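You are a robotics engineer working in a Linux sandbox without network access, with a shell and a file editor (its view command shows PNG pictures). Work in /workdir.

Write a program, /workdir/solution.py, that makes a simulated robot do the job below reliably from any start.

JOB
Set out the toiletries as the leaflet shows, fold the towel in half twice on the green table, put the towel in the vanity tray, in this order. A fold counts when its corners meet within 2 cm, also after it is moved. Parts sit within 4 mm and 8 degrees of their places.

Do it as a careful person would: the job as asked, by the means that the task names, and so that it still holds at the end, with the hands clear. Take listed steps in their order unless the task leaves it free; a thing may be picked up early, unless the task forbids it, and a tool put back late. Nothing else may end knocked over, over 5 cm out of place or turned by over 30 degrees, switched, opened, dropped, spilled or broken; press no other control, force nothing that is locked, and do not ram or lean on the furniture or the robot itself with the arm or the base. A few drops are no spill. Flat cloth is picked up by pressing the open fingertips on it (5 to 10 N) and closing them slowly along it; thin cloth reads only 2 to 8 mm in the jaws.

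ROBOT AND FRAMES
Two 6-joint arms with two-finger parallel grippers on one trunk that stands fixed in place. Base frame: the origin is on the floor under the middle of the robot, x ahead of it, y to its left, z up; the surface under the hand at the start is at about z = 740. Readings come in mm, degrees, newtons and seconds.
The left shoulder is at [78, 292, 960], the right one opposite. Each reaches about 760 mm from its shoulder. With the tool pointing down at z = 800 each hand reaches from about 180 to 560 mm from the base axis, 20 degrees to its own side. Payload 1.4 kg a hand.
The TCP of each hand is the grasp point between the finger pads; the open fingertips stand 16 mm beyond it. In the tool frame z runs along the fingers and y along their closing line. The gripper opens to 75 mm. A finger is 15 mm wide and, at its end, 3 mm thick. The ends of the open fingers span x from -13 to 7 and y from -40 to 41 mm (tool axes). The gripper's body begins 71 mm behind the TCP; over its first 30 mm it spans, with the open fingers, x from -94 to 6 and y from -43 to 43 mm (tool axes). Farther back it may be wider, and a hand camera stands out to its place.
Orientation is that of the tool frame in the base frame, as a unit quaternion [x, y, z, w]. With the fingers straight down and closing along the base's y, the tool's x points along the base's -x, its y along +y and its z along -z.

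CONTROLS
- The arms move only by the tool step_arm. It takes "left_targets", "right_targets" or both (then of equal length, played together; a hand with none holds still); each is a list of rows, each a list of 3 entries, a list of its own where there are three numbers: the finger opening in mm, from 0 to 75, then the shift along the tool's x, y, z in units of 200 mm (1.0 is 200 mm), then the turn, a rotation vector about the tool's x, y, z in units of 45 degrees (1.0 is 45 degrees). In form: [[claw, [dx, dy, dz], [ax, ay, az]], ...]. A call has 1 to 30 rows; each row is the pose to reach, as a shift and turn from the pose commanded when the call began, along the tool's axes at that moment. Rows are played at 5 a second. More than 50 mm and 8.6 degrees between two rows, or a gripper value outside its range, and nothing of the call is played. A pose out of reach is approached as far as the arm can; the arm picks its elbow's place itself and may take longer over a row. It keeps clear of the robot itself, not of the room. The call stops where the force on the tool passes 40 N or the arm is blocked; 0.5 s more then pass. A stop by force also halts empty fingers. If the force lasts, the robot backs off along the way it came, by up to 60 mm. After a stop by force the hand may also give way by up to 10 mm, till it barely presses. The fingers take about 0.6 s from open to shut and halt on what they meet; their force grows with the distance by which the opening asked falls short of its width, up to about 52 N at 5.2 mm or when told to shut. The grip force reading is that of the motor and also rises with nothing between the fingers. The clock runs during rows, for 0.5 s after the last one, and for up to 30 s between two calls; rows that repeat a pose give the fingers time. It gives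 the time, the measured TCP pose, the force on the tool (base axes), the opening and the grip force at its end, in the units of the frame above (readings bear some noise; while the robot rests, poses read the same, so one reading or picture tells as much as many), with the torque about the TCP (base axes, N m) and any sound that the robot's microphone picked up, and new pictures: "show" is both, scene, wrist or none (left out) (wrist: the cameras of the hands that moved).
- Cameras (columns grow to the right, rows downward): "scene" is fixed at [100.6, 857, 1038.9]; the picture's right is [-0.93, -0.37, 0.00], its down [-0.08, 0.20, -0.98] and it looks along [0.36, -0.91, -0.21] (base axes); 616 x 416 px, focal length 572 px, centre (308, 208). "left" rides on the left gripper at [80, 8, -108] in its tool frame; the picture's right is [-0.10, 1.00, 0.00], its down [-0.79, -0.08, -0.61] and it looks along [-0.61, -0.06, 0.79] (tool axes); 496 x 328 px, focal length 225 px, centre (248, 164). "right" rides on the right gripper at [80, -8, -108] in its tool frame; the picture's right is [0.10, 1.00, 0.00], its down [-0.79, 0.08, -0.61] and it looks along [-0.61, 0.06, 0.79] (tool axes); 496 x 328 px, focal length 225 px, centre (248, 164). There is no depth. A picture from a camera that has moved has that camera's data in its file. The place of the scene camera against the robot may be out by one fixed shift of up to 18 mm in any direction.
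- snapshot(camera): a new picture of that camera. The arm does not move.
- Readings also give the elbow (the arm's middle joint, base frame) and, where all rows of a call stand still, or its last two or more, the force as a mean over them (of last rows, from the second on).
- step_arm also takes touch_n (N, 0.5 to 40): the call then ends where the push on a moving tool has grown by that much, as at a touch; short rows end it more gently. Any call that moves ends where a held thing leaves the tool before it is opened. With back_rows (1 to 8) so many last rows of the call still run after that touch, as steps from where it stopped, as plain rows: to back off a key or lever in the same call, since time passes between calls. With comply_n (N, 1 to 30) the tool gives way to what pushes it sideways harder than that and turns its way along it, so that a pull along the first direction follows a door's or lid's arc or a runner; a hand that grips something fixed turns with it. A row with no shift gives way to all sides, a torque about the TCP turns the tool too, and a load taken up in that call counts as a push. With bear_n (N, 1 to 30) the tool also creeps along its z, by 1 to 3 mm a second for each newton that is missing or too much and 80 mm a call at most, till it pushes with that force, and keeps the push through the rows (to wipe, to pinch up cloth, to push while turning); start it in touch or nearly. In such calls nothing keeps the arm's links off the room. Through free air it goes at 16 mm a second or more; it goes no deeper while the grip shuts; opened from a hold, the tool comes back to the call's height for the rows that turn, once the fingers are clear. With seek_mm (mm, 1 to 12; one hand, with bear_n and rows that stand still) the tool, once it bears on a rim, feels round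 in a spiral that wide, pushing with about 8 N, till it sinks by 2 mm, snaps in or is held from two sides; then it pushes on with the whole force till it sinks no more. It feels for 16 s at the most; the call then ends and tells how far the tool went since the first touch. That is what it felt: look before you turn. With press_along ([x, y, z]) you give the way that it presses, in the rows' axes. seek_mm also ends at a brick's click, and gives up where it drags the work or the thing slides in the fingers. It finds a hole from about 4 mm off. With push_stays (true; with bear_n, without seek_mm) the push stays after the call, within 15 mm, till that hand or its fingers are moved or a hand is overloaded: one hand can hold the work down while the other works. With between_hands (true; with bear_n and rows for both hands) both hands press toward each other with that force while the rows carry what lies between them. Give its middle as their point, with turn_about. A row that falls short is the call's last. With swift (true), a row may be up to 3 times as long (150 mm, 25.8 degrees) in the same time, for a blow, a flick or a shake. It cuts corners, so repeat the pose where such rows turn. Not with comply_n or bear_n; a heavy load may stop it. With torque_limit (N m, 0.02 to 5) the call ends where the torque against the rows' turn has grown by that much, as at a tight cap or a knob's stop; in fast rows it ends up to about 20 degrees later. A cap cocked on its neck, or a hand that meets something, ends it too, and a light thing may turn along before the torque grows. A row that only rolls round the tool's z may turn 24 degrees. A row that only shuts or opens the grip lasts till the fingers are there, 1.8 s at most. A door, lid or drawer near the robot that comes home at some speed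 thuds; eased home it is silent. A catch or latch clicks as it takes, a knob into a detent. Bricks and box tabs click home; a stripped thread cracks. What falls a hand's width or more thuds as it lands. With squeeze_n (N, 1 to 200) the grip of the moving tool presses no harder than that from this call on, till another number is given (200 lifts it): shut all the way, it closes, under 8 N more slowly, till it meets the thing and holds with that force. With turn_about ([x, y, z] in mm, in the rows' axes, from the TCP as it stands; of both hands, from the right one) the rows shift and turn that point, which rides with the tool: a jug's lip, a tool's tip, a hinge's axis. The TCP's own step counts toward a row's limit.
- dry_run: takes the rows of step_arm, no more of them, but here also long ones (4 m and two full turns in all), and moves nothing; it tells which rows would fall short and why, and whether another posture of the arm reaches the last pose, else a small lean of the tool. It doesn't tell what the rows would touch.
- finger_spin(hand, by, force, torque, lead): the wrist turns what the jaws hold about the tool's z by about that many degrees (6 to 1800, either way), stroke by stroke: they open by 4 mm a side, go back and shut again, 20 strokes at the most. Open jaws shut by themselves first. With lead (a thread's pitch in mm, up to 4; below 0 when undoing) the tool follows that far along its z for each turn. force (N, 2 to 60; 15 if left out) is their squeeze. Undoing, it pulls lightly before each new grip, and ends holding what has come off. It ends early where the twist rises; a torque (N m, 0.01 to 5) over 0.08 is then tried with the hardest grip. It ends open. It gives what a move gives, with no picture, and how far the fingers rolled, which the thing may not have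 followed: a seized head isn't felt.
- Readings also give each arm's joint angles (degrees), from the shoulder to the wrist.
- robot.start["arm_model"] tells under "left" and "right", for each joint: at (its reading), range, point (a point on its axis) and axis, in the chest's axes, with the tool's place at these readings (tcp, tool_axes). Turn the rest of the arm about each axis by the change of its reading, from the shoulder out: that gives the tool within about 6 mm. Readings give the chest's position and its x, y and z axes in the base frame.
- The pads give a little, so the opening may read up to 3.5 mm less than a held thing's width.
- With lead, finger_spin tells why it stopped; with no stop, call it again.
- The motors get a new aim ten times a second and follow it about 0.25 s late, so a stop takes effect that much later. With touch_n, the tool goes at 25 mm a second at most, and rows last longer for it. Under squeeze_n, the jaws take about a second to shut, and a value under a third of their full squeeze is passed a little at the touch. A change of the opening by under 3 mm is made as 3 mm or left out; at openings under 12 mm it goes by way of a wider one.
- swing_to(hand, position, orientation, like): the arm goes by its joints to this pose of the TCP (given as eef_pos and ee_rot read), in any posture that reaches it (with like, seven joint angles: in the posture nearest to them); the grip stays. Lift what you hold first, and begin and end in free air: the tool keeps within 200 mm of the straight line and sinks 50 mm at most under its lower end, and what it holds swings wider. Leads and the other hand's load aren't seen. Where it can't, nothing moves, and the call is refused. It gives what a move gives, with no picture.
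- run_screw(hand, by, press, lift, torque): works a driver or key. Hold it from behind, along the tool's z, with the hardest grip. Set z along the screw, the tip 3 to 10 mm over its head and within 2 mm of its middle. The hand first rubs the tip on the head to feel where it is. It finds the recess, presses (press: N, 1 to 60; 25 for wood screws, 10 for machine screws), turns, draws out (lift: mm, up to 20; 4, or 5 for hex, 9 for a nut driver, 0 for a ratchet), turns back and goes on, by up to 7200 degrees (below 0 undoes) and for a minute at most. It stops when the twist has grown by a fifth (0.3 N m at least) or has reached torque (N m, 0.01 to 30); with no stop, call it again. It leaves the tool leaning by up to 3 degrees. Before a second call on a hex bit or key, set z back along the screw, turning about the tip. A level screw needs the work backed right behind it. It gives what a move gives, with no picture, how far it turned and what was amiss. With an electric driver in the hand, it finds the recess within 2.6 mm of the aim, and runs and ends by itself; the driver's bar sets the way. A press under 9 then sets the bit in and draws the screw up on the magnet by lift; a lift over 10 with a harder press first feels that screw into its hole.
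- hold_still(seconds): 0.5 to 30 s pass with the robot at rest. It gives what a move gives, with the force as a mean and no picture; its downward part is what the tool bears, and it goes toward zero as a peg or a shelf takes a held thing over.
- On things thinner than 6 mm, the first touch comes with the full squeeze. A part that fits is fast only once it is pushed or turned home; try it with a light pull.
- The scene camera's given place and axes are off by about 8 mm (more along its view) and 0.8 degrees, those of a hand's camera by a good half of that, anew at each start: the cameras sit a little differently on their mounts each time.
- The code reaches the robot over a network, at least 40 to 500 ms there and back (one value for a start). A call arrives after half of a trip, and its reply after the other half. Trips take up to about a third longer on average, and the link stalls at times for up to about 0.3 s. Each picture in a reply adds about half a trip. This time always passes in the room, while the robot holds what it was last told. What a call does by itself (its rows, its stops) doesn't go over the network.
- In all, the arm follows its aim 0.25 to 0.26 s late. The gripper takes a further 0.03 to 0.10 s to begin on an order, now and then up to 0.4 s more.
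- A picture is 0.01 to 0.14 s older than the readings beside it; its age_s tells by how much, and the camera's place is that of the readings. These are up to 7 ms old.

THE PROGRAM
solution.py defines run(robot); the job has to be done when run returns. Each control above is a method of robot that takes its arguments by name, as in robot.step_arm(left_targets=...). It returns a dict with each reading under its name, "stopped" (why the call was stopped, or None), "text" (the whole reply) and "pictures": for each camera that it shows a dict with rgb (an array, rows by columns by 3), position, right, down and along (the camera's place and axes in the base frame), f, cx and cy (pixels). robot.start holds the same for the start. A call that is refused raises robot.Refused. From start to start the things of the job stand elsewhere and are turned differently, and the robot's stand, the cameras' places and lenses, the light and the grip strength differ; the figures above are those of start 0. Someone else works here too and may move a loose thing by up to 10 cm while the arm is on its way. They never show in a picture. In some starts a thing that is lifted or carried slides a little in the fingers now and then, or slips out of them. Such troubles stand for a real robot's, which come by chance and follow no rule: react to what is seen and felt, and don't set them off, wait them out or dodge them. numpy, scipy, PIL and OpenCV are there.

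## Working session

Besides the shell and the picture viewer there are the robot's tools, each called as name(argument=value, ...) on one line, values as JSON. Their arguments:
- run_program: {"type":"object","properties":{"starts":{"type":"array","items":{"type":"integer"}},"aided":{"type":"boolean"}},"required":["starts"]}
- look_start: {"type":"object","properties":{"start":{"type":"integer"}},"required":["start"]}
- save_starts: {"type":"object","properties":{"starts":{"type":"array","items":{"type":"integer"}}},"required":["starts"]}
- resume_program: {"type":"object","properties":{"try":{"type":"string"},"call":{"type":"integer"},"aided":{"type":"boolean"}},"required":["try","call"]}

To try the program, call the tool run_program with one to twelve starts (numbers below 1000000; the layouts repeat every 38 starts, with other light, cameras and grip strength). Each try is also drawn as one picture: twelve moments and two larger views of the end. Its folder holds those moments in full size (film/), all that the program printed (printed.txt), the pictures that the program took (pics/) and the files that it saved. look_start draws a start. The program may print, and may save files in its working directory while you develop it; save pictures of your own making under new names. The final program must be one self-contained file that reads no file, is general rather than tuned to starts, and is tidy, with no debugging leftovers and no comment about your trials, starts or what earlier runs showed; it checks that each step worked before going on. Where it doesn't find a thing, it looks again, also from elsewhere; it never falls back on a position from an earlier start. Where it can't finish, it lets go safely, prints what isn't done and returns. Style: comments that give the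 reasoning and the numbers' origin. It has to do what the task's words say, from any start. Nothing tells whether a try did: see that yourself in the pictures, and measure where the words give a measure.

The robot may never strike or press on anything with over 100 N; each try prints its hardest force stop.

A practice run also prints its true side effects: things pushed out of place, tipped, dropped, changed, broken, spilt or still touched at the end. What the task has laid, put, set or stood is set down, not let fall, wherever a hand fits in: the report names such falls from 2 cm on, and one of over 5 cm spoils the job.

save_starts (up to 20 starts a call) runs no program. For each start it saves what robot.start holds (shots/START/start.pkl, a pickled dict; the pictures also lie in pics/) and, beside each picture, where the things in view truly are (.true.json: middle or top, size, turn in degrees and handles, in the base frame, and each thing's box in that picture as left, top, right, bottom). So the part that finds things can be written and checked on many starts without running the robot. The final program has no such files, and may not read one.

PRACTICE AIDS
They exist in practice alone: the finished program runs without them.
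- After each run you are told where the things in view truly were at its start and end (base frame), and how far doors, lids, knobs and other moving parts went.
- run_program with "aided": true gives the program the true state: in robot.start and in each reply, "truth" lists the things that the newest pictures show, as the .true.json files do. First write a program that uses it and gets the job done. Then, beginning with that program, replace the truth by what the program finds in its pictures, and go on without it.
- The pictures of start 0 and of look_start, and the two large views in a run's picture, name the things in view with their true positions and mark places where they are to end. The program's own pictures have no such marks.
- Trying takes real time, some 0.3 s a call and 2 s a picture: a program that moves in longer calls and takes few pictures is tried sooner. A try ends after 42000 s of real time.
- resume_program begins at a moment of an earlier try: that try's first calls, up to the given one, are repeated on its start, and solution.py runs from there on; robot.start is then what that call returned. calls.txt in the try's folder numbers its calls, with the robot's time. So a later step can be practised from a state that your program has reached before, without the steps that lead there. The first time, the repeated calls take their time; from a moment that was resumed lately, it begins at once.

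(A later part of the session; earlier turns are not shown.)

```bash
cd /workdir && cat src/40_room.py src/50_items.py
```

```text
# ---------------------------------------------------------------- the room

CRUISE = 900.0  # a hand at this height passes over everything on the table but the leaflet
PLINTH = np.array([125.0, 390.0, 855.0])  # upper front corner of the plate that the arms stand on


class Chart:
    """A grid of square cells on the level, for maps."""

    def __init__(self, low, high, step):
        self.low, self.step = np.array(low[:2], float), step
        self.cells = grid(np.arange(low[0], high[0], step), np.arange(low[1], high[1], step))

    def read(self, image, points):
        return pick(image, ((points[..., :2] - self.low) / self.step)[..., ::-1])

    def hull(self, mask):
        corners = cv2.convexHull(np.argwhere(mask)[:, ::-1].astype(np.int32))
        return cv2.fillConvexPoly(np.zeros(mask.shape, np.uint8), corners, 1) > 0

    def depth(self, mask):
        """How far each cell lies inside the mask; below zero outside."""
        return (ndimage.distance_transform_edt(mask) - ndimage.distance_transform_edt(~mask)
                + np.where(mask, -0.5, 0.5)) * self.step


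def largest(mask):
    labels = ndimage.label(mask)[0]
    return labels == np.bincount(labels.ravel(), minlength=2)[1:].argmax() + 1


class Room:
    """Where the table is, what stands on it, and how the hands get about without meeting anything."""

    def __init__(self, body, tray, views):
        self.body, self.tray = body, tray
        self.chart = Chart([-400, -850], [1300, 1300], 5.0)
        self.green = self.seen = 0
        self.things = {}  # name: balls (x, y, z, radius)
        self.add(views)
        for arm in body.arms:  # look on toward the table's ends, as far as the way is known to be free
            for swung in (-20, -45, -70, -95):
                q = PARKED + [swung, 0, 0, 0, 0, 0]
                p, R = arm.pose(q)
                if self.clearance(arm, p, R) < 20 or self.chart.read(self.table, p - 250 * R[:, 0]) < 0:
                    break
                body.swing({arm: q})
                views.append(body.look(arm))
                self.add(views[-1:])

    def add(self, views):
        chart, cells = self.chart, at(self.chart.cells, TABLE_Z)
        for view in views:
            green = ndimage.binary_opening(view.table() & (np.hypot(view.red, view.blue) < 0.12), iterations=2)
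            self.green = self.green + (view.sample(green, cells) > 0.5)
            self.seen = self.seen + (view.sample(view.free, cells) > 0.5)
        own = self.tray.to_own(cells)[..., :2]
        tray = (np.abs(own) < TRAY_HALF + 4).all(-1)
        top = largest((self.green > 0) | tray)
        top = chart.hull(top & (self.green >= np.maximum(2, 0.8 * self.seen)))
        # Behind the tray, whatever hides the table is the leaflet's stand. Beyond the table there may be
        # walls, except on the robot's side.
        stand = top & (own[..., 0] > TRAY_HALF[0] + 4) & (self.green < np.maximum(1, 0.25 * self.seen))
        stand = ndimage.binary_opening(stand, np.ones((9, 9)))
        shoulders = np.min([norm(chart.cells - arm.base[:2]) for arm in self.body.arms], 0) < 130
        self.air, self.stand = chart.depth(chart.hull(top | shoulders)), chart.depth(stand)
        self.table = chart.depth(top & ~stand)
        self.bare = chart.depth(top & ~stand & ~tray)

    def clearance(self, arm, p, R, gap=OPEN, ignore=(), load=np.zeros((0, 4))):
        """For each pose, how far the hand and its load stay from everything. The fingers may touch table and tray."""
        balls = np.r_[hand_balls(gap), load]
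        centres, radii = p[..., None, :] + balls[:, :3] @ np.swapaxes(R, -1, -2), balls[:, 3]
        beside = norm(np.maximum(np.abs(self.tray.to_own(centres)) - [*TRAY_HALF, TRAY_TOP], 0))
        ground = np.minimum(beside, centres[..., 2] - TABLE_Z)
        plinth = norm(np.maximum(np.maximum(centres, centres * [1, -1, 1]) - PLINTH, 0))
        stand = -self.chart.read(self.stand, centres - 0.4 * (centres[..., 2:] - TABLE_Z) * self.tray.axes[:, 0])  # it leans back
        room = np.minimum.reduce([self.chart.read(self.air, centres), stand, plinth, np.where(radii > 12, ground, np.inf)])
        things = dict(self.things, arms=placed_balls(self.body.left if arm is self.body.right else self.body.right))
        others = np.concatenate([load[:0]] + [b for name, b in things.items() if name not in ignore])
        near = (norm(centres[..., None, :] - others[:, :3]) - others[:, 3]).min(-1, initial=np.inf)
        return (np.minimum(room, near) - radii).min(-1)

    def best_pose(self, arm, p, R, cost, gap=OPEN, ignore=(), margin=8.0):
        """The index of the cheapest of these poses that is in reach and clear, or None."""
        p = np.broadcast_to(p, (len(R), 3))
        order = np.argsort(cost)
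        for some in np.array_split(order, len(order) // 60 + 1):
            some = some[self.clearance(arm, p[some], R[some], gap, ignore) > margin]
            reached = arm.solve(p[some], R[some], margin=5.0)[1] if len(some) else []
            if any(reached):
                return some[reached][0]
        return None

    def travel(self, arm, p, R, heights=(CRUISE,), **what):
        """Go to a pose: up, across at the lowest of the heights at which the way is clear, and down."""
        here, goal = arm.pose(), arm.solve(p, R)[0]
        for height in heights:
            ends = [arm.solve(at(place, height), axes, q)[0] if place[2] < height and norm((here[0] - p)[:2]) > 30 else q
                    for place, axes, q in ((*here, arm.q), (p, R, goal))]
            if self.clearance(arm, *arm.pose(np.linspace(*ends, 30)[2:-2]), arm.gap, **what).min() > 8:
                break
        if norm(arm.pose(ends[0])[0] - here[0]) > 8:
            self.body.move(arm, arm.pose(ends[0]))
        self.body.swing({arm: np.array([ends[1], goal])})

    def look_at(self, arm, point, distance, side=0.0):
        """Take a picture of a point from as steeply above as the arm reaches, `side` degrees to the left of that."""
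        yaw, pitch, lean, share = grid(np.arange(-45, 46, 15), np.arange(-15, 61, 5), [0, 0.5, 1],
                                       [0.8, 0.9, 1, 1.2]).reshape(-1, 4).T
        R = tool(bearing(point - arm.base) + yaw, pitch, -side * lean)
        # The line of sight through the middle of the strip that the fingers leave free: 17 degrees off the tool's z.
        p = point - apply(R, arm.mount()[0] + distance * share[:, None] * [-0.29, 0.0, 0.96])
        cost = np.abs(pitch + 12) + 0.3 * np.abs(yaw) + 80 * np.abs(share - 1) + (2 * abs(side) + 1) * (1 - lean)
        best = self.best_pose(arm, p, R, cost + 1e3 * (p[:, 2] < TABLE_Z + 60), arm.gap, margin=15.0)
        if best is None:
            return None
        self.travel(arm, p[best], R[best])
        return self.body.look(arm)

    def park(self, *arms):
        """Draw the hands in, swung as far to their own sides as there is room."""
        for arm in arms:
            q = PARKED + np.outer(np.arange(-30, 21, 5), [1, 0, 0, 0, 0, 0])
            p, R = arm.pose(q)
            best = np.minimum(self.clearance(arm, p, R), 30).argmax()
            if np.abs(arm.q - q[best]).max() > 3:
                self.travel(arm, p[best], R[best])


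def placed_balls(arm):
    """Balls that fill out a hand and its forearm where they are now."""
    (p, R), joints, balls = arm.pose(), arm.chain(arm.q)[2][0], hand_balls(arm.gap)
    balls = balls[(balls[:, 3] > 10) | (balls[:, 2] > 0)]
    return np.r_[np.c_[p + balls[:, :3] @ R.T, balls[:, 3] + 15], np.c_[np.linspace(joints[2], joints[3], 5), [65] * 5]]


# ---------------------------------------------------------------- seeing the toiletries

# Colours as (View.red, View.blue). A pixel belongs to the nearest.
PALETTE = [("table", 0.0, 0.0), ("cream", 0.27, 0.01), ("grey", 0.17, 0.14), ("wood", 0.47, -0.3), ("wood", 0.6, -0.5),
           ("lotion", 0.42, 0.12), ("mouthwash", -0.25, 0.3), ("bath gel", 0.7, -0.7),
           ("dental kit", -0.17, -0.12), ("soap", 0.3, -0.18)]
SURE = 0.3  # the least score of a true match


def colour_mask(view, name):
    distances = [np.hypot(view.red - red, view.blue - blue) for _, red, blue in PALETTE]
    return view.free & np.array([entry[0] == name for entry in PALETTE])[np.argmin(distances, 0)]


class Item:
    """One of the toiletries. Its own frame has the origin in the middle of its foot, with z up."""

    round, yaws = True, [0]

    def __init__(self, name, well_x, depth):
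        self.name, self.seat = name, np.array([well_x, WELL_Y, TRAY_TOP - depth])
        self.height, self.radius = 2 * self.half[2], self.half[0] if self.round else norm(self.half[:2])
        self.foot, self.axes = None, np.eye(3)

    def edges(self, eye):
        """Points on the edges that show from `eye` (own frame), and the edges' directions there."""
        out = heading(np.arange(0, 360, 12.0))
        points, ways = [], []
        for z, radius in self.rings:
            shows = (out @ eye > radius) | (self.height - 2 < z < eye[2]) | (eye[2] < z < 2)
            points.append(at(radius * out[shows], z))
            ways.append(np.cross(UP, out[shows]))
        for low, high, radius in self.walls:
            spread = np.degrees(np.arccos(min(1, radius / norm(eye[:2]))))
            for side in heading(bearing(eye) + np.array([-spread, spread])):
                heights = np.arange(low + 2, high, 3 / max(norm(unit(eye)[:2]), 0.05))
                points.append(radius * side + np.outer(heights, UP))
                ways.append(np.outer(1 + 0 * heights, UP))
        return np.concatenate(points), np.concatenate(ways)

    def balls(self, foot, axes):
        heights = np.linspace(10, self.height - 10, int(self.height // 15))
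        return np.c_[foot + np.outer(heights, axes[:, 2]), [self.radius + 1.5] * len(heights)]

    def fit(self, views, foot, axes, doubt, rounds=9):
        """Lay the item's edges on those in the views, from a guess that may be off by `doubt` (three shifts, three
        turns). Each round draws poses about the best of the round before. Returns a score, the foot and the axes."""
        masks = [colour_mask(view, self.name) for view in views]
        middle, random = self.height / 2 * UP, np.random.default_rng(0)
        mean, spread = np.zeros(6), np.eye(6)
        for _ in range(rounds):
            draws = np.r_[[mean], random.multivariate_normal(mean, spread, 160)]
            R = turn(draws[:, 3:] * doubt[3:]) @ axes
            p = foot + axes @ middle + draws[:, :3] * doubt[:3] - R @ middle
            edge, edge_count, colour, colour_count = 0, 10, 0, 1
            for view, mask in zip(views, masks):
                points, ways = self.edges((view.eye - p[0]) @ R[0])
                pixels = view.project(p[:, None] + points @ R.transpose(0, 2, 1))
                across = unit(view.project(p[0] + (points + ways) @ R[0].T) - pixels[0])[:, ::-1] * [1, -1]
                across *= np.clip(0.7 * pixels.std(0).mean(), 1, 4)
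                shows = np.minimum(pick(view.free, pixels[0] + 2 * across), pick(view.free, pixels[0] - 2 * across)) > 0.9
                one, other = (cv2.remap(view.rgb, (pixels + side * across).astype(np.float32), None, cv2.INTER_LINEAR,
                                        borderMode=cv2.BORDER_REPLICATE) for side in (-1, 1))
                contrast = norm(one - other) / (norm(one + other) / 2 + 25)
                edge, edge_count = edge + (contrast / (contrast + 0.2)) @ shows, edge_count + shows.sum()
                spots = view.project(p[:, None] + self.coloured @ R.transpose(0, 2, 1))
                colour, colour_count = colour + pick(mask, spots).sum(1), colour_count + pick(view.free, spots[0]).sum()
            score = edge / edge_count * (0.3 + 0.7 * colour / colour_count)
            best = draws[np.argsort(score * (1 - 0.003 * (draws ** 2).sum(1)))[-16:]]
            mean, spread = best.mean(0), 0.15 * spread + (best - mean).T @ (best - mean) / len(best)
        self.parts = edge[0] / edge_count, colour[0] / colour_count  #dbg
        return score[0], p[0], R[0]

    def candidates(self, room, views, points):
        """The few places on the table from which these points (offsets) best cover the item's colour."""
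        cells = at(room.chart.cells, TABLE_Z)
        level = cells + points[:, 2].max() * UP
        votes = sum(view.sample(colour_mask(view, self.name), level) for view in views)
        votes = ndimage.gaussian_filter(votes / (1 + sum(view.sample(view.free, level) for view in views)), 0.7)
        votes = np.mean([room.chart.read(votes, cells + point) for point in points], 0) * (room.table > 0)
        peaks = (votes == ndimage.maximum_filter(votes, 7)) & (votes > max(0.15, 0.6 * votes.max()))
        return cells[peaks][np.argsort(-votes[peaks])[:5]]

    def find(self, room, views):
        """Search the views for the item, standing or else lying. True if it shows."""
        standing = [turn(yaw * UP) for yaw in self.yaws]
        lying = [turn(yaw * UP) @ turn([0, 90, 0]) for yaw in range(0, 360, 30)] if self.height > 40 else []
        for attitudes in (standing, lying):
            found = []
            for axes in attitudes:
                lift = self.half[0] * (1 - axes[2, 2]) * UP
                for place in self.candidates(room, views, self.coloured @ axes.T + lift):
                    foot = at(place, room.tray.ground(place)) + lift
                    near = [view for view in views if view.sample(view.free, foot + self.coloured @ axes.T).min() > 0.9]
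                    near = sorted(near, key=lambda view: norm(view.eye - foot))[:3]
                    if len(near) > 1:
                        found.append((*self.fit(near, foot, axes, np.array([4, 4, 4, 3, 3, 15]), 6), near))
            if found:
                _, foot, axes, near = max(found, key=lambda result: result[0])
                score, foot, axes = self.fit(near, foot, axes, np.array([2, 2, 3, 3, 3, 5]))
                note("find", self.name, "%.2f" % score, np.array(self.parts), foot, axes[:, 2], np.sort([f[0] for f in found])[::-1][:7])  #dbg
                if score > SURE:
                    self.rest(room.tray, near, foot, axes)
                    return True
        return False

    def rest(self, tray, views, foot, axes):
        """Take over a pose, refined in the knowledge that a thing which nearly stands on the ground does stand."""
        if axes[2, 2] > 0.97 and abs(foot[2] - tray.ground(foot)) < 6:
            middle = foot + self.height / 2 * axes[:, 2]
            foot, axes = at(middle, tray.ground(foot)), turn(bearing(axes[:, 0]) * UP)
        score, foot, axes = self.fit(views, foot, axes, np.array([3, 3, 0.3, 0, 0, 4]))
        note("rest", self.name, "%.2f" % score, np.array(self.parts), foot, "off truth", off_truth(tray, self, foot, axes))  #dbg
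        if score > SURE:
            self.foot, self.axes = foot, axes
        return score > SURE


class Bottle(Item):
    half, hold = np.array([15.0, 15.0, 39.0]), 46.0
    rings = [(0, 15), (20, 15), (51, 15), (56.5, 15), (62.5, 11.3), (77.5, 11.4)]  # foot, label, shoulder, cap
    walls = [(0, 56, 15), (62, 78, 11.3)]
    coloured = grid([-6, 6], [-6, 6], [65, 74]).reshape(-1, 3)


class Soap(Item):
    half, hold = np.array([23.0, 23.0, 10.0]), 18.0
    rings = [(1, 23), (19, 23), (20.3, 12.3)]  # foot, top, label
    walls = [(0, 20, 23)]
    coloured = at(17.5 * heading(np.arange(0, 360, 36)), 20)


class Carton(Item):
    half, hold = np.array([11.0, 17.0, 45.0]), 66.0
    round, yaws = False, [0, 45, 90, 135]
    coloured = grid([-6, 6], [-12, 12], [50, 85]).reshape(-1, 3)

    def edges(self, eye):
        points, ways = [], []
        for way, one, other in (np.roll(np.eye(3), i, 0) for i in range(3)):
            for faces in ([one, other], [one, -other], [-one, other], [-one, -other]):
                middle = self.half * (UP + sum(faces))
                if (faces @ (eye - middle)).max() > 0:
                    count = int(self.half @ way / 1.5 * norm(np.cross(way, unit(eye - middle)))) + 1
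                    points.append(middle + np.outer(np.linspace(-0.9, 0.9, count), way * self.half))
                    ways.append([way] * count)
        return np.concatenate(points), np.concatenate(ways)
```

```bash
cd /workdir && cat src/55_setout.py src/60_towel.py
```

```text
# ---------------------------------------------------------------- setting out the toiletries

PAD = np.array([0.0, 0.0, 10.0])  # the point between the pads that is put on an item's axis (tool axes)
PITCHES, SPINS = np.arange(-45, 56, 5.0), np.arange(0, 360, 15.0)
GRASPS = np.array([tool(SPINS, pitch) for pitch in PITCHES])
SQUEEZE = 14.0  # many times their weight, and gentle enough for the carton


class Toiletries:
    """Puts the five items into their wells, in the leaflet's order."""

    def __init__(self, room, views):
        self.room, self.body = room, room.body
        self.items = [Bottle("lotion", 110, 18), Bottle("mouthwash", 60, 18), Bottle("bath gel", 10, 18),
                      Carton("dental kit", SQUARE_WELL_X, 18), Soap("soap", -100, 8)]
        missing = [item for item in self.items if not item.find(room, views)]
        self.chart_items()
        for item in missing:
            self.search(item)

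    def chart_items(self):
        self.room.things = {item.name: item.balls(item.foot, item.axes) for item in self.items if item.foot is not None}

    def search(self, item):
        """Look where the item was last, and then all over the table, until it shows."""
        room, views = self.room, []
        spots = list(room.tray.to_room(at([[-120, 0], [-100, -220], [-100, 230], [60, -60], [-60, 450]], TABLE_Z)))
        if item.foot is not None:
            spots = [at(item.foot, TABLE_Z)] + sorted(spots, key=lambda spot: norm(spot - item.foot))
        for spot in spots:
            views += self.look(spot)
            if item.find(room, views):
                return self.chart_items()
        raise Failure("the %s was not found" % item.name)

    def look(self, spot):
        arm = min(self.body.arms, key=lambda arm: norm(arm.base - spot))
        self.make_way(arm)
        if arm.gap:
            self.body.move(arm, (at(arm.pose()[0], max(CRUISE, arm.pose()[0][2])), arm.pose()[1]))
            self.body.grip(arm, 0)
        return list(filter(None, (self.room.look_at(arm, spot, 340, side) for side in (-15, 15))))

    def make_way(self, arm):
        self.room.park(*[other for other in self.body.arms if other is not arm])

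    def grasp(self, item, foot, axes, grasps):
        """Hand poses for grasps given in the item's frame."""
        R = axes @ grasps
        p = foot + item.hold * axes[:, 2] - R @ PAD
        lowest = (p[..., 2:] + R[..., 2, :] @ np.array([[7, 0, TIP], [-13, 0, TIP]]).T).min(-1)
        return p + np.maximum(self.room.tray.ground(foot + item.hold * axes[:, 2]) + 1 - lowest, 0)[..., None] * UP, R

    def costs(self, arm, item, foot, axes):
        """What each grasp costs on the item in this pose; infinite where it is not possible."""
        p, R = self.grasp(item, foot, axes, GRASPS)
        aside = np.abs(wrap(bearing(R[..., 1]) - 90 - bearing(p - arm.base)))
        down = np.degrees(np.arccos(np.clip(-R[..., 2, 2], -1, 1)))
        # The fingers must close on the level, or they would tip the item.
        worth = (np.abs(R[..., 2, 1]) < 0.15) & (aside < 110) & (down < 60) & (norm(p - arm.base) < 760)
        costs = np.full(worth.shape, np.inf)
        if worth.any():
            clear = self.room.clearance(arm, p[worth], R[worth], 2 * item.half[1] + 18, [item.name, "arms"])
            costs[worth] = np.where(clear > 3, 3 * np.maximum(14 - clear, 0) + (0.4 * down + 0.002 * aside ** 2)[worth], np.inf)
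        for lift in (0, 45):
            possible = np.isfinite(costs)
            if possible.any():
                costs[possible] += np.where(arm.solve(p[possible] + lift * UP, R[possible], margin=4.0)[1], 0, np.inf)
        return costs

    def plan(self, item):
        """The next move: arm, grasp, and the pose in which to set the item down. That is its well if one grasp
        suits both ends. Else it is a place in the towel's compartment, where the item can be gripped anew."""
        tray = self.room.tray

        def tables(foot, axes):
            return np.array([self.costs(arm, item, foot, axes) for arm in self.body.arms])

        def link(first, second):
            """Costs over [arm, pitch, spin] and over the item's turn on arrival, in steps of the spins."""
            costs = first[..., None] + np.stack([np.roll(second, -step, 2) for step in range(len(SPINS))], -1)
            return costs if item.round else np.where(SPINS[:, None] % 90 == 0, costs, np.inf)

        seat = tray.to_room(item.seat)
        here, well = tables(item.foot, item.axes), tables(seat, tray.axes)
        fits = np.where(item.round | (SPINS % 180 == 0), 0, np.inf)
        options = [(link(here, well) + fits, seat)]
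        if options[0][0].min() > 75:
            for stage in tray.to_room(at(grid([-80, -15, 50], [-15, 75]).reshape(-1, 2), TRAY_FLOOR)):
                staged = tables(stage, tray.axes)
                onward = [(link(np.roll(staged, -step, 2), well) + fits).min() for step in range(len(SPINS))]
                options.append((link(here, staged) + onward + 30, stage))
        costs, goal = min(options, key=lambda option: option[0].min())
        if not np.isfinite(costs.min()):
            raise Failure("the %s cannot be brought to its well" % item.name)
        arm, pitch, spin, step = np.unravel_index(costs.argmin(), costs.shape)
        note("plan", item.name, self.body.arms[arm].name, "pitch", PITCHES[pitch], "yaws", wrap(SPINS[spin] + bearing(item.axes[:, 0])), wrap(SPINS[spin] + SPINS[step]), "cost", costs.min(), "direct" if goal is seat else tray.to_own(goal))  #dbg
        return self.body.arms[arm], GRASPS[pitch, spin], goal, tray.axes @ turn(SPINS[step] * UP)

    def pick_up(self, arm, item, grasp):
        """Grip the item. Returns its pose in the tool's frame."""
        body, tray = self.body, self.room.tray
        width = 2 * (item.half[0] if item.round else np.abs(grasp[:, 1]) @ item.half)
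        p, R = self.grasp(item, item.foot, item.axes, grasp)
        self.make_way(arm)
        self.room.travel(arm, at(p, TABLE_Z + 125), R)
        body.grip(arm, width + 18)
        views = []
        for _ in range(2):  # look from above it, and again with the fingers around it: it may have been moved
            views.append(body.look(arm))
            axes = item.axes
            if not item.rest(tray, views[-1:], item.foot, item.axes):
                raise Failure("the %s is no longer where it was" % item.name)
            if len(views) == 1:
                p, R = self.grasp(item, item.foot, axes if item.round else item.axes, grasp)
                body.move(arm, (p + 45 * UP, R), (p, R), speed=90)
                body.settle(arm, p, R, (1.2, 1.2, 1.2), 2)
        item.rest(tray, views, item.foot, item.axes)
        body.grip(arm, 0, squeeze_n=SQUEEZE)
        body.grip(arm, 0, rows=2)
        note("gripped", item.name, arm.opening, width, "hand off", (arm.pose()[0] - p) @ R)  #dbg
        if not -5 < arm.opening - width < 3:
            raise Failure("the %s was not gripped" % item.name)
        p, R = arm.pose()
        foot, axes = (item.foot - p) @ R, R.T @ item.axes
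        # The pads centre the item and square it to themselves.
        across = unit(np.array([0, 1, 0]) - axes[1, 2] * axes[:, 2]) if item.round else axes @ np.round(axes[1])
        axes, held = align(across, [0, 1, 0]) @ axes, (foot + item.hold * axes[:, 2]) * [1, 0, 1]
        return held - item.hold * axes[:, 2], axes

    def hand_for(self, item, held, foot, R):
        """The hand's pose, near the axes R, that stands the held item at `foot`."""
        R = align(R @ held[1][:, 2], UP) @ R
        return foot - R @ held[0], R

    def aim(self, arm, item, held):
        """Measure in one picture how the item sits in the fingers and where its well's mouth is."""
        tray, view = self.room.tray, self.body.look(arm)
        p, R = arm.pose(view.q)
        guess = p + R @ held[0], R @ held[1]
        same = item.fit([view], *guess, np.array([0.6, 0.6, 0.4, 0.5, 0.5, 0.5]))
        slid = item.fit([view], *guess, np.array([4, 4, 4, 6, 6, 2]), 12)
        score, foot, axes = slid if slid[0] > 1.1 * same[0] else same
        fit = TrayFit(view, tray, (8, 6, 4, 2.5, 2), trust=0.4)
        mouth = fit.to_room(at(item.seat, TRAY_TOP))
        note("aim same %.2f" % same[0], same[1] - guess[0], "slid %.2f" % slid[0], slid[1] - guess[0], np.degrees(slid[2][:2, 2] - guess[1][:2, 2]), "tray", fit.count, fit.wells, fit.good, mouth - tray.to_room(at(item.seat, TRAY_TOP)), "off truth", off_truth(tray, item, foot - mouth + tray.to_room(at(item.seat, TRAY_TOP)), axes))  #dbg
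        return ((foot - p) @ R, R.T @ axes), mouth

    def insert(self, arm, item, held, R):
        body, tray, depth = self.body, self.room.tray, TRAY_TOP - item.seat[2]
        held, mouth = self.aim(arm, item, held)
        for ahead, aside in ((0, 0), (0, 0), (-1.7, 0), (1.7, 0), (0, 1.5), (0, -1.5), (-3.2, 0), (3.2, 0)):
            if not item.round:
                R = turn(wrap(tray.yaw - bearing(R @ held[1][:, 0]), 180) * UP) @ R
            p, R = self.hand_for(item, held, mouth + ahead * np.cross(R[:, 1], UP) + aside * R[:, 1], R)
            body.move(arm, (p + 12 * UP, R), (p + 4 * UP, R), speed=30)
            note("  above", arm.pose()[0] - p)  #dbg
            body.settle(arm, p + 3 * UP, R, (0.5, 0.5, 2.0))
            note("  settled", arm.pose()[0] - p)  #dbg
            body.move(arm, (p - depth * UP, R), speed=25)
            note("  lowered", arm.pose()[0] - p)  #dbg
            body.grip(arm, 0, press=2.5)
            note("  pressed", arm.pose()[0] - p)  #dbg
            if arm.pose()[0][2] < p[2] - depth + 3.5:
                return
            self.aim(arm, item, held)  #dbg
            body.move(arm, (p + 10 * UP, R), speed=40)
            held, mouth = self.aim(arm, item, held)
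        raise Failure("the %s does not go into its well" % item.name)

    def release(self, arm, item):
        p, R = arm.pose()
        self.body.move(arm, (p, R))  # takes off the pressure, which would push the freed hand down
        self.body.grip(arm, min(arm.opening + 18, OPEN), rows=2)
        self.body.move(arm, (at(p, max(p[2], TABLE_Z + 130)), R), speed=100)

    def bring(self, item):
        """One move of the item. True if it then stands in its well."""
        arm, grasp, goal, axes = self.plan(item)
        tray = self.room.tray
        to_well = norm(goal - tray.to_room(item.seat)) < 1
        try:
            held = self.pick_up(arm, item, grasp)
            p, R = self.hand_for(item, held, at(goal, TRAY_TOP + 14), axes @ grasp)
            self.room.travel(arm, p, R, p[2] + np.array([4, 30, 70, 90]), ignore=[item.name], load=item.balls(*held))
            item.foot, item.axes = goal, axes
            if to_well:
                self.insert(arm, item, held, R)
            else:
                self.body.move(arm, self.hand_for(item, held, goal - 2 * UP, R), speed=40)
        except Failure as trouble:
            note("TROUBLE", trouble)  #dbg
            self.release(arm, item)
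            self.search(item)
            return False
        self.release(arm, item)
        score, foot, axes = item.fit([self.body.look(arm)], goal, axes, np.array([2, 2, 0.3, 0, 0, 4]))
        note("placed", item.name, "%.2f" % score, np.array(item.parts), foot - goal, "truth", -off_truth(tray, item, goal, tray.axes))  #dbg
        item.foot, item.axes = foot, axes
        self.chart_items()
        return to_well

    def set_out(self):
        for item in self.items:
            if not any(self.bring(item) for _ in range(5)):
                raise Failure("the %s is not in its well" % item.name)


# ---------------------------------------------------------------- the towel

SIZE = np.array([395.0, 277.0])
CLOTH = 5.0  # its thickness
PINCH = np.array([2.0, 0.0, 16.0])  # where the shut fingertips meet the table (tool axes)


class Outline:
    """The towel as seen from above: what no picture shows to be bare table."""

    def __init__(self, room, views, around):
        self.views, self.chart = views, Chart(around[:2] - 420, around[:2] + 420, 2.0)
        cells = at(self.chart.cells, TABLE_Z + CLOTH)
        seen = sum(view.sample(view.free, cells) > 0.9 for view in views)
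        bare = sum(view.sample(view.table(), cells) > 0.5 for view in views)
        rest = (bare <= 0.3 * seen) & (room.chart.read(room.bare, cells) > 3)
        self.mask = largest(ndimage.binary_opening(rest & (seen > 0), np.ones((13, 13))))
        self.mask = ndimage.binary_dilation(self.mask, iterations=30,
                                            mask=ndimage.binary_opening(rest & (seen > 0), iterations=1))
        self.mask = ndimage.binary_fill_holes(self.mask)
        self.unseen = cells[ndimage.binary_dilation(self.mask, iterations=2) & rest & (seen < 2)]
        self.points = cells[self.mask]
        self.middle = self.points.mean(0)
        self.cover = len(self.points) * self.chart.step ** 2 / SIZE.prod()
        ring = max(cv2.findContours(self.mask.astype(np.uint8), cv2.RETR_EXTERNAL, cv2.CHAIN_APPROX_NONE)[0], key=len)
        ring = ndimage.gaussian_filter1d(cells[ring[:, 0, 1], ring[:, 0, 0]], 1.2, axis=0, mode="wrap")
        way = np.r_[0, np.cumsum(norm(np.diff(ring, axis=0)))]
        # The rim runs anticlockwise in steps of 4 mm.
        self.rim = rim = between(ring, np.interp(np.arange(0, way[-1], 4), way, np.arange(len(way))))
        self.normals = np.cross(unit(np.roll(rim, -2, 0) - np.roll(rim, 2, 0)), UP)
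        self.bends = wrap(bearing(np.roll(rim, -9, 0) - np.roll(rim, -2, 0))
                          - bearing(np.roll(rim, 2, 0) - np.roll(rim, 9, 0)))

    def frame(self, size):
        """The rectangle of this size that holds the outline and shares most edge with it: corners, anticlockwise
        and starting with a long side."""
        shifts, best = np.arange(-120, 121, 2.0), []
        for yaw in np.arange(0, 180, 1.5):
            axes = turn(yaw * UP)[:, :2]
            own = ((self.rim - self.middle) @ axes)[..., None] - shifts
            out = np.abs(own) - size[:, None] / 2
            facing = np.sign(own) * (self.normals @ axes)[..., None] > 0.96
            score = (facing / (1 + (out / 6) ** 2) - np.clip(out - 6, 0, 20) / 10).sum(0) - 0.1 * np.abs(shifts)
            best.append((score.max(1).sum(), yaw, *shifts[score.argmax(1)]))
        _, yaw, *shift = max(best)
        return self.middle + (shift + size / 2 * [[-1, -1], [1, -1], [1, 1], [-1, 1]]) @ turn(yaw * UP)[:, :2].T


class Towel:
    def __init__(self, room):
        self.room, self.body, self.arm = room, room.body, room.body.left
        hidden = (room.bare > 10) & (room.seen > 1) & (room.green <= 0.2 * room.seen)
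        self.middle = at(room.chart.cells.reshape(-1, 2)[room.chart.depth(hidden).argmax()], TABLE_Z)

    def survey(self):
        if self.arm.gap:
            self.body.grip(self.arm, 0)
        views = list(filter(None, (self.room.look_at(self.arm, self.middle, 430, side) for side in (-14, 14))))
        for _ in range(3):
            outline = Outline(self.room, views, self.middle)
            if len(outline.unseen) < 30:
                break
            spot = outline.unseen[norm(outline.unseen - outline.middle).argmax()]
            views += filter(None, [self.room.look_at(self.arm, (spot + outline.middle) / 2, 430)])
        self.middle = outline.middle
        shot(self.room, outline)  #dbg
        return outline

    def misplacement(self, corners):
        """How badly rectangles lie: off the bare table, or where the arm works poorly."""
        middle = corners.mean(-2, keepdims=True)
        marks = np.concatenate([corners, (corners + np.roll(corners, 1, -2)) / 2], -2)
        bare, radius = self.room.chart.read(self.room.bare, marks), norm((marks - self.arm.base)[..., :2])
        cost = (np.maximum(30 - bare, 0) ** 2 / 80 + np.maximum(radius - 560, 0) ** 2 / 1200
                + np.maximum(260 - radius, 0) ** 2 / 300).sum(-1)
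        askew = wrap(bearing(corners[..., 1, :] - corners[..., 0, :]) - bearing(middle[..., 0, :] - self.arm.base) - 90, 180)
        return cost + askew ** 2 / 150

    def best_stroke(self, outline, corners, tired):
        """The straight stroke (from, to) that promises to open most of what the outline lacks of its frame."""
        ways, middle = heading(np.arange(0, 360, 15.0)), outline.middle
        lack = np.maximum((corners @ ways.T).max(0) - (outline.rim @ ways.T).max(0) - 6, 0)
        ends = (outline.rim @ ways.T).argmax(0)
        sharp = ndimage.maximum_filter1d(outline.bends, 5, mode="wrap")[ends] > 75
        inner = outline.points[outline.chart.depth(outline.mask)[outline.mask] > 20]
        inner = inner[self.within_reach(inner)]
        ahead, aside = (inner - middle) @ ways.T, (inner - middle) @ np.cross(ways, UP).T
        which = np.tile(np.repeat(np.arange(len(ways)), 5), 2)
        start = inner[np.repeat(np.r_[ahead.argmax(0), (ahead - np.abs(aside)).argmax(0)], 5)]
        way = heading(bearing(start - middle) + np.tile([-50, -25, 0, 25, 50], 2 * len(ways)))
        pushed = np.maximum((outline.rim @ way.T).max(0) - (start * way).sum(1) - 50, 0)
        centre, turned, unrolled = np.tile(middle, (len(start), 1)), np.zeros(len(start)), 0.0
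        best = (-np.inf, None, None)
        for length in np.arange(20, 341, 20.0):
            # A sheet dragged at one point turns as a body would whose radius of gyration is 130 mm.
            lever = start + (length - 10) * way - centre
            spin = np.cross(lever, 20 * way) / (130 ** 2 + norm(lever)[:, None] ** 2)
            shift = 20 * way - np.cross(spin, lever)
            centre, turned = centre + shift, turned + np.degrees(spin[:, 2])
            # What is tucked under at the trailing side sticks to the table and unrolls at half the speed.
            outward = heading(bearing(ways) + turned[:, None])
            moves = shift[:, None] + np.cross(spin[:, None], 180 * outward)
            back = -(moves * outward).sum(2)
            unrolled = unrolled + back / 2 * (back > 0.8 * norm(moves))
            gain = np.minimum(lack, np.maximum(unrolled - 15, 0)).sum(1) / 4
            gain += np.minimum(lack[which], length / 2) * np.where(sharp[which], 1.0, 0.2) * (pushed < 20)
            gain *= np.prod([1 - 0.7 * np.maximum(way @ old, 0) ** 8 for old in tired] or [1], 0)
            after = centre[:, None] + (corners - middle) @ turn(turned[:, None] * UP).transpose(0, 2, 1)
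            worth = gain - 0.5 * self.misplacement(after) - 0.2 * pushed - 0.02 * length
            worth[~self.within_reach(start + length * way)] = -np.inf
            i = worth.argmax()
            if worth[i] > best[0]:
                best = worth[i], start[i], start[i] + length * way[i]
                why = gain[i], self.misplacement(corners), self.misplacement(after)[i], pushed[i], turned[i]  #dbg
        note("stroke", np.array(why), "lack", lack.max())  #dbg
        return best[0] + 0.5 * self.misplacement(corners), best[1], best[2]

    def within_reach(self, points):
        radius = norm((points - self.arm.base)[..., :2])
        return (radius > 210) & (radius < 630) & (self.room.chart.read(self.room.bare, points) > 30)

    def spread(self):
        tired, before = [], 0.0
        for _ in range(14):
            outline = self.survey()
            corners = outline.frame(SIZE)
            for a, b in zip(corners, np.roll(corners, 1, 0)): mark(a, (255, 255, 255), to=b)  #dbg
            flat = norm(corners[:, None] - outline.rim).min(1).max() < 16 and outline.cover > 0.93
            tired = tired[-3:] if outline.cover < before + 0.03 else []
            worth, start, end = self.best_stroke(outline, corners, tired)
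            if flat and worth < 4:
                return outline, corners
            mark(start, (0, 255, 255), "%.0f" % worth, to=end)  #dbg
            self.stroke(start, end)
            tired, before = tired + [unit(end - start)], outline.cover
            self.middle = corners.mean(0) + 0.7 * (end - start)
        raise Failure("the towel could not be spread out")

    def stroke(self, start, end):
        self.slide(np.linspace(start, end, 3), press=2.0, gap=26.0)

    def hand_at(self, point, yaw, gap, freedom=45):
        """The pose that puts the fingertips at a point, as upright and as near to a yaw as the arm reaches."""
        off, pitch = grid(np.arange(-freedom, freedom + 1, 7.5), np.arange(0, 76, 4)).reshape(-1, 2).T
        R = tool(yaw + off, pitch)
        p = point - R @ PINCH
        best = self.room.best_pose(self.arm, p, R, 0.5 * pitch + np.abs(off), gap, margin=6.0)
        if best is None:
            raise Failure("a part of the towel is out of reach")
        return p[best], R[best]

    def pinch(self, point, closing, gap=55.0, press=5.0):
        """Press the open fingertips on the cloth and shut them slowly along the bearing `closing`."""
        arm, outward = self.arm, bearing(point - self.arm.base)
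        p, R = self.hand_at(at(point, TABLE_Z + 3), outward + wrap(closing + 90 - outward, 180), gap, 90)
        self.room.travel(arm, p + 90 * UP, R)
        self.body.move(arm, (p + 60 * UP, R, gap), (p, R), speed=90)
        try:
            self.body.grip(arm, 0, rows=12, press=press)
        except Slipped:
            pass
        note("pinch", point, "tips", arm.pose()[0] + arm.pose()[1] @ PINCH, "closing", closing, bearing(R[:, 1]), "pitch", np.degrees(np.arccos(-R[2, 2])), "gap", arm.opening, arm.force)  #dbg
        return arm.opening > 1

    def slide(self, points, swivel=0.0, press=3.0, gap=OPEN, closing=None):
        """Lay the open fingertips on the cloth at the first point and take it along through the others."""
        arm = self.arm
        outward = bearing((points[0] + points[-1]) / 2 - arm.base) - swivel / 2
        yaw = outward if closing is None else outward + wrap(closing + 90 - outward, 180)
        poses = [self.hand_at(at(point, TABLE_Z + 3), yaw + part, gap)
                 for point, part in zip(points, np.linspace(0, swivel, len(points)))]
        p, R = poses[0]
        self.room.travel(arm, p + 90 * UP, R)
        self.body.move(arm, (p + 60 * UP, R, gap), (p, R), speed=90)
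        self.body.move(arm, *poses[1:], speed=90, press=press)
        note("slid", points[-1], "tips", arm.pose()[0] + arm.pose()[1] @ PINCH, arm.force, bearing(arm.pose()[1][:, 1]) - bearing(R[:, 1]))  #dbg
        self.rise()

    def carry(self, points, swivel=0.0, speed=120.0):
        """Lead the fingertips through points, turning by `swivel` on the way."""
        yaws = bearing(self.arm.pose()[1][:, 1]) - 90 + np.linspace(0, swivel, len(points) + 1)[1:]
        self.body.move(self.arm, *[self.hand_at(point, yaw, 0, 90) for point, yaw in zip(points, yaws)], speed=speed)

    def let_go(self, gap=40.0):
        self.body.grip(self.arm, gap, rows=3)
        self.rise()

    def rise(self):
        p, R = self.arm.pose()
        self.body.move(self.arm, (at(p, TABLE_Z + 120), R))
```

```bash
cd /workdir && cat src/dev.py build.py exp/e10.py exp/e11.py rp.py ed.py; ls; ls runs | tail -20
```

```text
# ======== development only
import pickle as _pickle, time as _time, traceback as _tb, zlib as _zlib
_LOG = []; _NOTES = []; _T = {}
def note(*a):
    s = ' '.join(np.array2string(x, precision=1 if np.abs(x).max(initial=0) > 30 else 2, suppress_small=True, max_line_width=400).replace('\n', '') if isinstance(x, np.ndarray) else ('%.2f' % x if isinstance(x, (float, np.floating)) else str(x)) for x in a)
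    _NOTES.append('[%d] %s' % (len(_LOG) - 1, s))
def truth(name):
    return _T.get(name)
def _keep(r):
    r = dict(r)
    for t in r.get('truth') or []:
        _T[t['name'] + ('_top' if 'top' in t else '')] = t
    r['pictures'] = {k: dict(v, rgb=cv2.imencode('.png', v['rgb'])[1]) for k, v in r.get('pictures', {}).items()}
    return r
class _Logged:
    def __init__(s, robot):
        s._r = robot; s.start = robot.start; s.Refused = robot.Refused; _LOG.append(('start', {}, _keep(robot.start)))
    def __getattr__(s, n):
        def f(**k):
            _snap()
            try: r = getattr(s._r, n)(**k)
            except s.Refused as e:
                _LOG.append((n, k, str(e))); note('REFUSED', n, str(e)); raise
            _LOG.append((n, k, _keep(r)))
            extra = [x + ': ' + str(r[x]) for x in r if not x.startswith(('left_', 'right_', 'chest', 'left joints', 'right joints')) and x not in ('stopped', 'text', 'time_s', 'truth', 'pictures', 'taken')]
            if extra: note('   >>', n, *extra)
            return r
        return f
_run = run
def run(robot):
    t = _time.time(); c = _time.process_time()
    try: _run(_Logged(robot))
    except Exception:
        note(_tb.format_exc()); print(_tb.format_exc()[-300:])
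    note('real', _time.time() - t, 'cpu', _time.process_time() - c)
    _dump_state(); _pickle.dump(_LOG, open('log.pkl', 'wb')); open('notes.txt', 'w').write('\n'.join(_NOTES) + '\n')

def _unpack(r):
    return dict(r, pictures={k: dict(v, rgb=cv2.imdecode(v['rgb'], 1)) for k, v in r['pictures'].items()})
class _Replay:
    class Refused(Exception): pass
    def __init__(s, d): s.L = _pickle.load(open('/workdir/runs/%s/log.pkl' % d, 'rb')); s.i = 0; s.start = _unpack(s.L[0][2])
    def __getattr__(s, n):
        def f(**k):
            s.i += 1; assert s.L[s.i][0] == n
            if isinstance(s.L[s.i][2], str): raise s.Refused(s.L[s.i][2])
            _LOG.append(s.L[s.i]); _keep(dict(s.L[s.i][2], pictures={}))
            return _unpack(s.L[s.i][2])
        return f
def mine(tray, p):
    """true base coordinates -> the program's frame"""
    t = truth('vanity tray_top')
    return tray.to_room((np.array(p) - at(t['top'], 0)) @ turn((t['yaw'] + 90) * UP) + [0, 34, 0])
_KEPT = {}; _SNAPS = {}
def keep(**k): _KEPT.update(k)
def _snap():
    import copy
    if 'body' in _KEPT: _SNAPS[len(_LOG) - 1] = [copy.deepcopy(a.__dict__) for a in _KEPT['body'].arms]
def _dump_state():
    _snap()
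    _pickle.dump((_SNAPS, {k: (type(v).__name__, {a: b for a, b in v.__dict__.items() if isinstance(b, (np.ndarray, float, int, str, bool, np.floating))}) for k, v in _KEPT.items() if k != 'body'}), open('state.pkl', 'wb'))
def resume(robot, d, call):
    """body and kept objects as they were after that call of that try"""
    snaps, objs = _pickle.load(open('/workdir/runs/%s/state.pkl' % d, 'rb'))
    L = _pickle.load(open('/workdir/runs/%s/log.pkl' % d, 'rb'))
    del _LOG[:]; _T.clear()
    for e in L[:call + 1]:
        _LOG.append(e if len(_LOG) == 0 or isinstance(e[2], str) else (e[0], e[1], dict(e[2], pictures={})))
        if not isinstance(e[2], str): _keep(dict(e[2], pictures={}))
    body = Body.__new__(Body); body.robot = robot; body.arms = []
    for s in snaps[call]:
        a = Arm.__new__(Arm); a.__dict__.update(s); a.read(robot.start); body.arms.append(a)
    body.left, body.right = body.arms
    out = {}
    for k, (c, s) in objs.items():
        o = globals()[c].__new__(globals()[c]); o.__dict__.update(s); out[k] = o
    keep(body=body, **out)
    return body, out
def ortho(views, cells, z=745.):
    ims = []
    for v in views:
        m = v.project(at(cells, z)).astype(np.float32)
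        ims.append(cv2.remap(v.rgb * v.free[..., None], m, None, cv2.INTER_LINEAR))
    ims = np.array(ims); w = (ims[..., 1:2] > 5) * ims[..., 1:2] ** 2
    return (ims * w).sum(0) / (w.sum(0) + 1e-6)
def corners_true(tray):
    t = truth('towel')
    return mine(tray, t['own_corners']) if t and truth('vanity tray_top') else np.zeros((0, 3))
_SHOTS = []
def shot(room, o):
    """picture of the work area in the tray's frame, 2 mm a pixel"""
    cells = room.tray.to_room(at(grid(np.arange(300, -300, -2.), np.arange(1000, 20, -2.)), 745.))
    im = np.clip(ortho(o.views, cells) * [0.83, 1, 0.85], 0, 255).astype(np.uint8)
    cs = cv2.findContours((o.chart.read(o.mask, cells) > .5).astype(np.uint8), cv2.RETR_LIST, cv2.CHAIN_APPROX_NONE)[0]
    for c in cs: im[c[::4, 0, 1], c[::4, 0, 0]] = (0, 0, 255)
    _SHOTS.append([len(_LOG) - 1, im, room.tray])
    C = corners_true(room.tray)
    for i, c in enumerate(C): mark(c, (255, 0, 0), '%d:%d' % (i, c[2] - 740))
    cv2.putText(im, '%d %.2f' % (len(_LOG) - 1, o.cover), (4, 14), 0, 0.5, (255, 255, 0))
    note('shot', len(o.views), 'cover', o.cover, C.round(), truth('towel') and truth('towel')['lies_open'])
    _save_shot()
def _px(p):
    o = _SHOTS[-1][2].to_own(at(p, 0.)); return (int(round((1000 - o[1]) / 2)), int(round((300 - o[0]) / 2)))
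def _save_shot(): cv2.imwrite('shot%04d.png' % _SHOTS[-1][0], _SHOTS[-1][1][..., ::-1])
def mark(p, colour=(255, 255, 0), text='', to=None):
    if not _SHOTS: return
    im = _SHOTS[-1][1]; cv2.circle(im, _px(p), 2, colour, -1)
    if to is not None: cv2.line(im, _px(p), _px(to), colour, 1)
    if text: cv2.putText(im, text, (_px(p)[0] + 3, _px(p)[1] - 3), 0, 0.35, colour)
    _save_shot()
def prepare(robot):
    body = Body(robot); keep(body=body)
    tray, views = calibrate(body)
    room = Room(body, tray, views); keep(tray=tray, room=room)
    room.park(body.right)
    return room
def resume_room(robot, d, call):
    body, K = resume(robot, d, call); room = K['room']; room.body = body; room.tray = K['tray']; room.things = {}
    room.chart = Chart([-400, -850], [1300, 1300], 5.0)
    return room
def st(room, tag, *cams):
    for c in cams or ('scene',): room.body.robot.snapshot(camera=c)
    L = room.body.left; t = truth('towel')
    note(tag, corners_true(room.tray).round(), t['lies_open'], t['top_z'], 'gap', L.opening, 'tips', L.pose()[0] + L.pose()[1] @ PINCH)
    return corners_true(room.tray)
_NAMES = {'lotion': 'lotion bottle', 'mouthwash': 'mouthwash bottle', 'bath gel': 'bath gel bottle', 'dental kit': 'dental kit', 'soap': 'wrapped soap'}
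def off_truth(tray, item, foot, axes):
    """centre minus true centre, yaw minus true yaw, true tilt"""
    t = truth(_NAMES[item.name])
    if not t or not truth('vanity tray_top'): return np.zeros(0)
    return np.r_[foot + item.height / 2 * axes[:, 2] - mine(tray, t['centre']), 0 if item.round else wrap(bearing(axes[:, 1]) - t['yaw'], 180), t['tilt']].round(1)
"""build.py [exp file] | build.py final"""
import sys,glob
arg=sys.argv[1] if len(sys.argv)>1 else None
src=''.join(open(f).read() for f in sorted(glob.glob('/workdir/src/[0-9]*.py')))
if arg=='final':
    src=''.join(l for l in src.splitlines(True) if not l.rstrip().endswith('#dbg')).rstrip()+'\n'
else:
    if arg: src+=open(arg).read()
    src+=open('/workdir/src/dev.py').read()
compile(src,'solution.py','exec')
open('/workdir/solution.py','w').write(src)
def run(robot):
    body = Body(robot); keep(body=body)
    tray, views = calibrate(body)
    room = Room(body, tray, views); keep(tray=tray, room=room)
    X = Toiletries(room, views)
    X.set_out()
    room.park(*body.arms)
def run(robot):
    import os
    S = int(os.getcwd().split('start')[-1])
    body = Body(robot); keep(body=body); A = body.right
    for a in body.arms: body.anchor(a)
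    body.swing({A: PARKED, body.left: PARKED})
    rad, pitch = {1: (660, 45), 36: (560, 20), 3: (450, 0), 4: (330, 0)}[S]
    R = tool(5, pitch); foot = np.array([0, 0, 10.]) + R.T @ [0, 0, -46]
    f0 = at(A.base + rad * heading(5), 850.)
    def err(f): p, Rn = A.pose(); return p + Rn @ foot - f
    def go(f, speed, dwell=2):
        body.move(A, (f - R @ foot, R), speed=speed)
    body.swing({A: A.solve(f0 + 40 * UP - R @ foot, R)[0]})
    rng = np.random.default_rng(1)
    # staircase
    go(f0, 30); c0 = A.command.copy(); q0 = A.q.copy(); rows = []
    for k in list(range(1, 22)) + list(range(20, -8, -1)):
        body.play({A: ((c0 - 0.12 * k)[None], A.gap)}); rows.append(A.command - A.q)
    for j in range(6): note('stair', j + 1, ' '.join('%.2f' % x for x in np.array(rows)[:, j]))
    for speed in (12, 25, 50):
        out = []
        for k in range(4):
            go(f0 + 25 * UP, 50); go(f0, speed); e1 = err(f0)
            body.grip(A, A.gap, rows=1); e2 = err(f0)
            go(f0 - 5 * UP, speed); out.append(np.r_[e1, e2, err(f0 - 5 * UP)])
        note('descent', speed, np.array(out).round(1))
    for name, amps, hold in (('dither a', np.linspace(2.4, 0.8, 12), 1), ('dither b', np.linspace(3.5, 1.0, 20), 1), ('dither c', np.linspace(2.0, 0.8, 10), 2)):
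        out = []
        for k in range(7):
            f = f0 + rng.normal(0, 1.5, 3); g = A.solve(f - R @ foot, R, A.q)[0]
            s = np.repeat(np.r_[amps * (-1) ** np.arange(len(amps)), 0], hold)
            body.play({A: (g + np.outer(s, DRAG), A.gap)}); A.slack *= 0; out.append(err(f))
        note(name, np.array(out).round(1))
"""offline helpers: load the sources and replay a logged try"""
import glob,pickle,sys,numpy as np,cv2
from PIL import Image
np.set_printoptions(linewidth=200,suppress=True,precision=2)
for _f in sorted(glob.glob('/workdir/src/[0-9]*.py')): exec(compile(open(_f).read(),_f,'exec'))
if 'run' not in globals(): run=None
exec(open('/workdir/src/dev.py').read())
NOTES=_NOTES
class End(BaseException): pass
def unpack(r):
    return dict(r,pictures={k:dict(v,rgb=cv2.imdecode(v['rgb'],1)) for k,v in r['pictures'].items()})
def load(d): return pickle.load(open(glob.glob(f'/workdir/runs/{d}/log.pkl')[0],'rb'))
class Replay:
    class Refused(Exception): pass
    def __init__(s,d,stop=None): s.L=load(d); s.i=0; s.start=unpack(s.L[0][2]); s.stop=stop or len(s.L)
    def __getattr__(s,n):
        def f(**k):
            s.i+=1
            if s.i>=min(len(s.L),s.stop+1) or s.L[s.i][0]!=n: raise End(f'{s.i} {n}')
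            r=s.L[s.i][2]
            if isinstance(r,str): raise s.Refused(r)
            return unpack(r)
        return f
def sheet(ims,out='v/a.png',cols=4,scale=1):
    ims=[cv2.resize(np.ascontiguousarray(i),None,fx=scale,fy=scale,interpolation=cv2.INTER_CUBIC if scale>1 else cv2.INTER_AREA) for i in ims]
    h=max(i.shape[0] for i in ims);w=max(i.shape[1] for i in ims)
    M=np.zeros((h*-(-len(ims)//cols),w*min(cols,len(ims)),3),np.uint8)
    for k,i in enumerate(ims): M[k//cols*h:k//cols*h+i.shape[0],k%cols*w:k%cols*w+i.shape[1]]=i
    Image.fromarray(M).save('/workdir/'+out)
def label(im,t):
    im=np.ascontiguousarray(im).copy(); cv2.putText(im,str(t),(4,14),0,0.5,(255,255,0)); return im
def pics(d,lo=0,hi=10**9,cam=None):
    return [label(p['rgb'],f'{i} {c}') for i,(n,k,r) in enumerate(load(d)) if lo<=i<=hi and not isinstance(r,str) for c,p in unpack(r)['pictures'].items() if cam in(None,c)]
def views_of(d,lo=0,hi=10**9,cam=None):
    """{call: View} rebuilt from the state snapshots"""
    snaps,objs=pickle.load(open(f'/workdir/runs/{d}/state.pkl','rb')); out={}
    for i,(n,k,r) in enumerate(load(d)):
        if not lo<=i<=hi or isinstance(r,str) or i not in snaps: continue
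        for c,p in unpack(r)['pictures'].items():
            if c=='scene' or cam not in(None,c): continue
            a=Arm.__new__(Arm); a.__dict__.update(snaps[i-1 if i-1 in snaps else i][c=='right']); out[i]=View(a,p); out[i].raw=p['rgb']
    return out
def tray_of(d):
    t=Tray(0,0,0); t.__dict__.update(pickle.load(open(f'/workdir/runs/{d}/state.pkl','rb'))[1]['tray'][1]); return t
def truth_at(d,call):
    _T.clear()
    for n,k,r in load(d)[:call+1]:
        if not isinstance(r,str): _keep(dict(r,pictures={}))
def sub(f,*pairs):
    f='/workdir/'+f; s=open(f).read()
    for a,b in zip(pairs[::2],pairs[1::2]):
        assert s.count(a)==1,(s.count(a),a)
        s=s.replace(a,b)
    open(f,'w').write(s)
def between(f,a,b,new):
    f='/workdir/'+f; s=open(f).read(); assert s.count(a)==1,(s.count(a),a); i=s.index(a); j=s.index(b,i) if b else len(s)
    open(f,'w').write(s[:i]+new+s[j:])
both.py
build.py
col0.py
col1.py
col2.py
ed.py
exp
fr0.pkl
fr0.py
it0.py
it1.pkl
it1.py
it2.py
it3.py
kin.py
ks.py
lay.py
mont.py
pics
pl0.py
rm0.py
rp.py
runs
shots
shots.py
solution.py
src
st0.py
start0
summ.py
t1.py
tip0.py
tip1.py
tr0.py
tr1.pkl
tr1.py
tr2.pkl
tr2.py
tr3.py
tr4.py
v
016_start6
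016_start61
016_start69
016_start72
017_start0
017_start1
017_start12
017_start17
017_start18
017_start19
017_start2
017_start27
017_start3
017_start33
017_start34
017_start9
018_start1
018_start3
018_start36
018_start4
```

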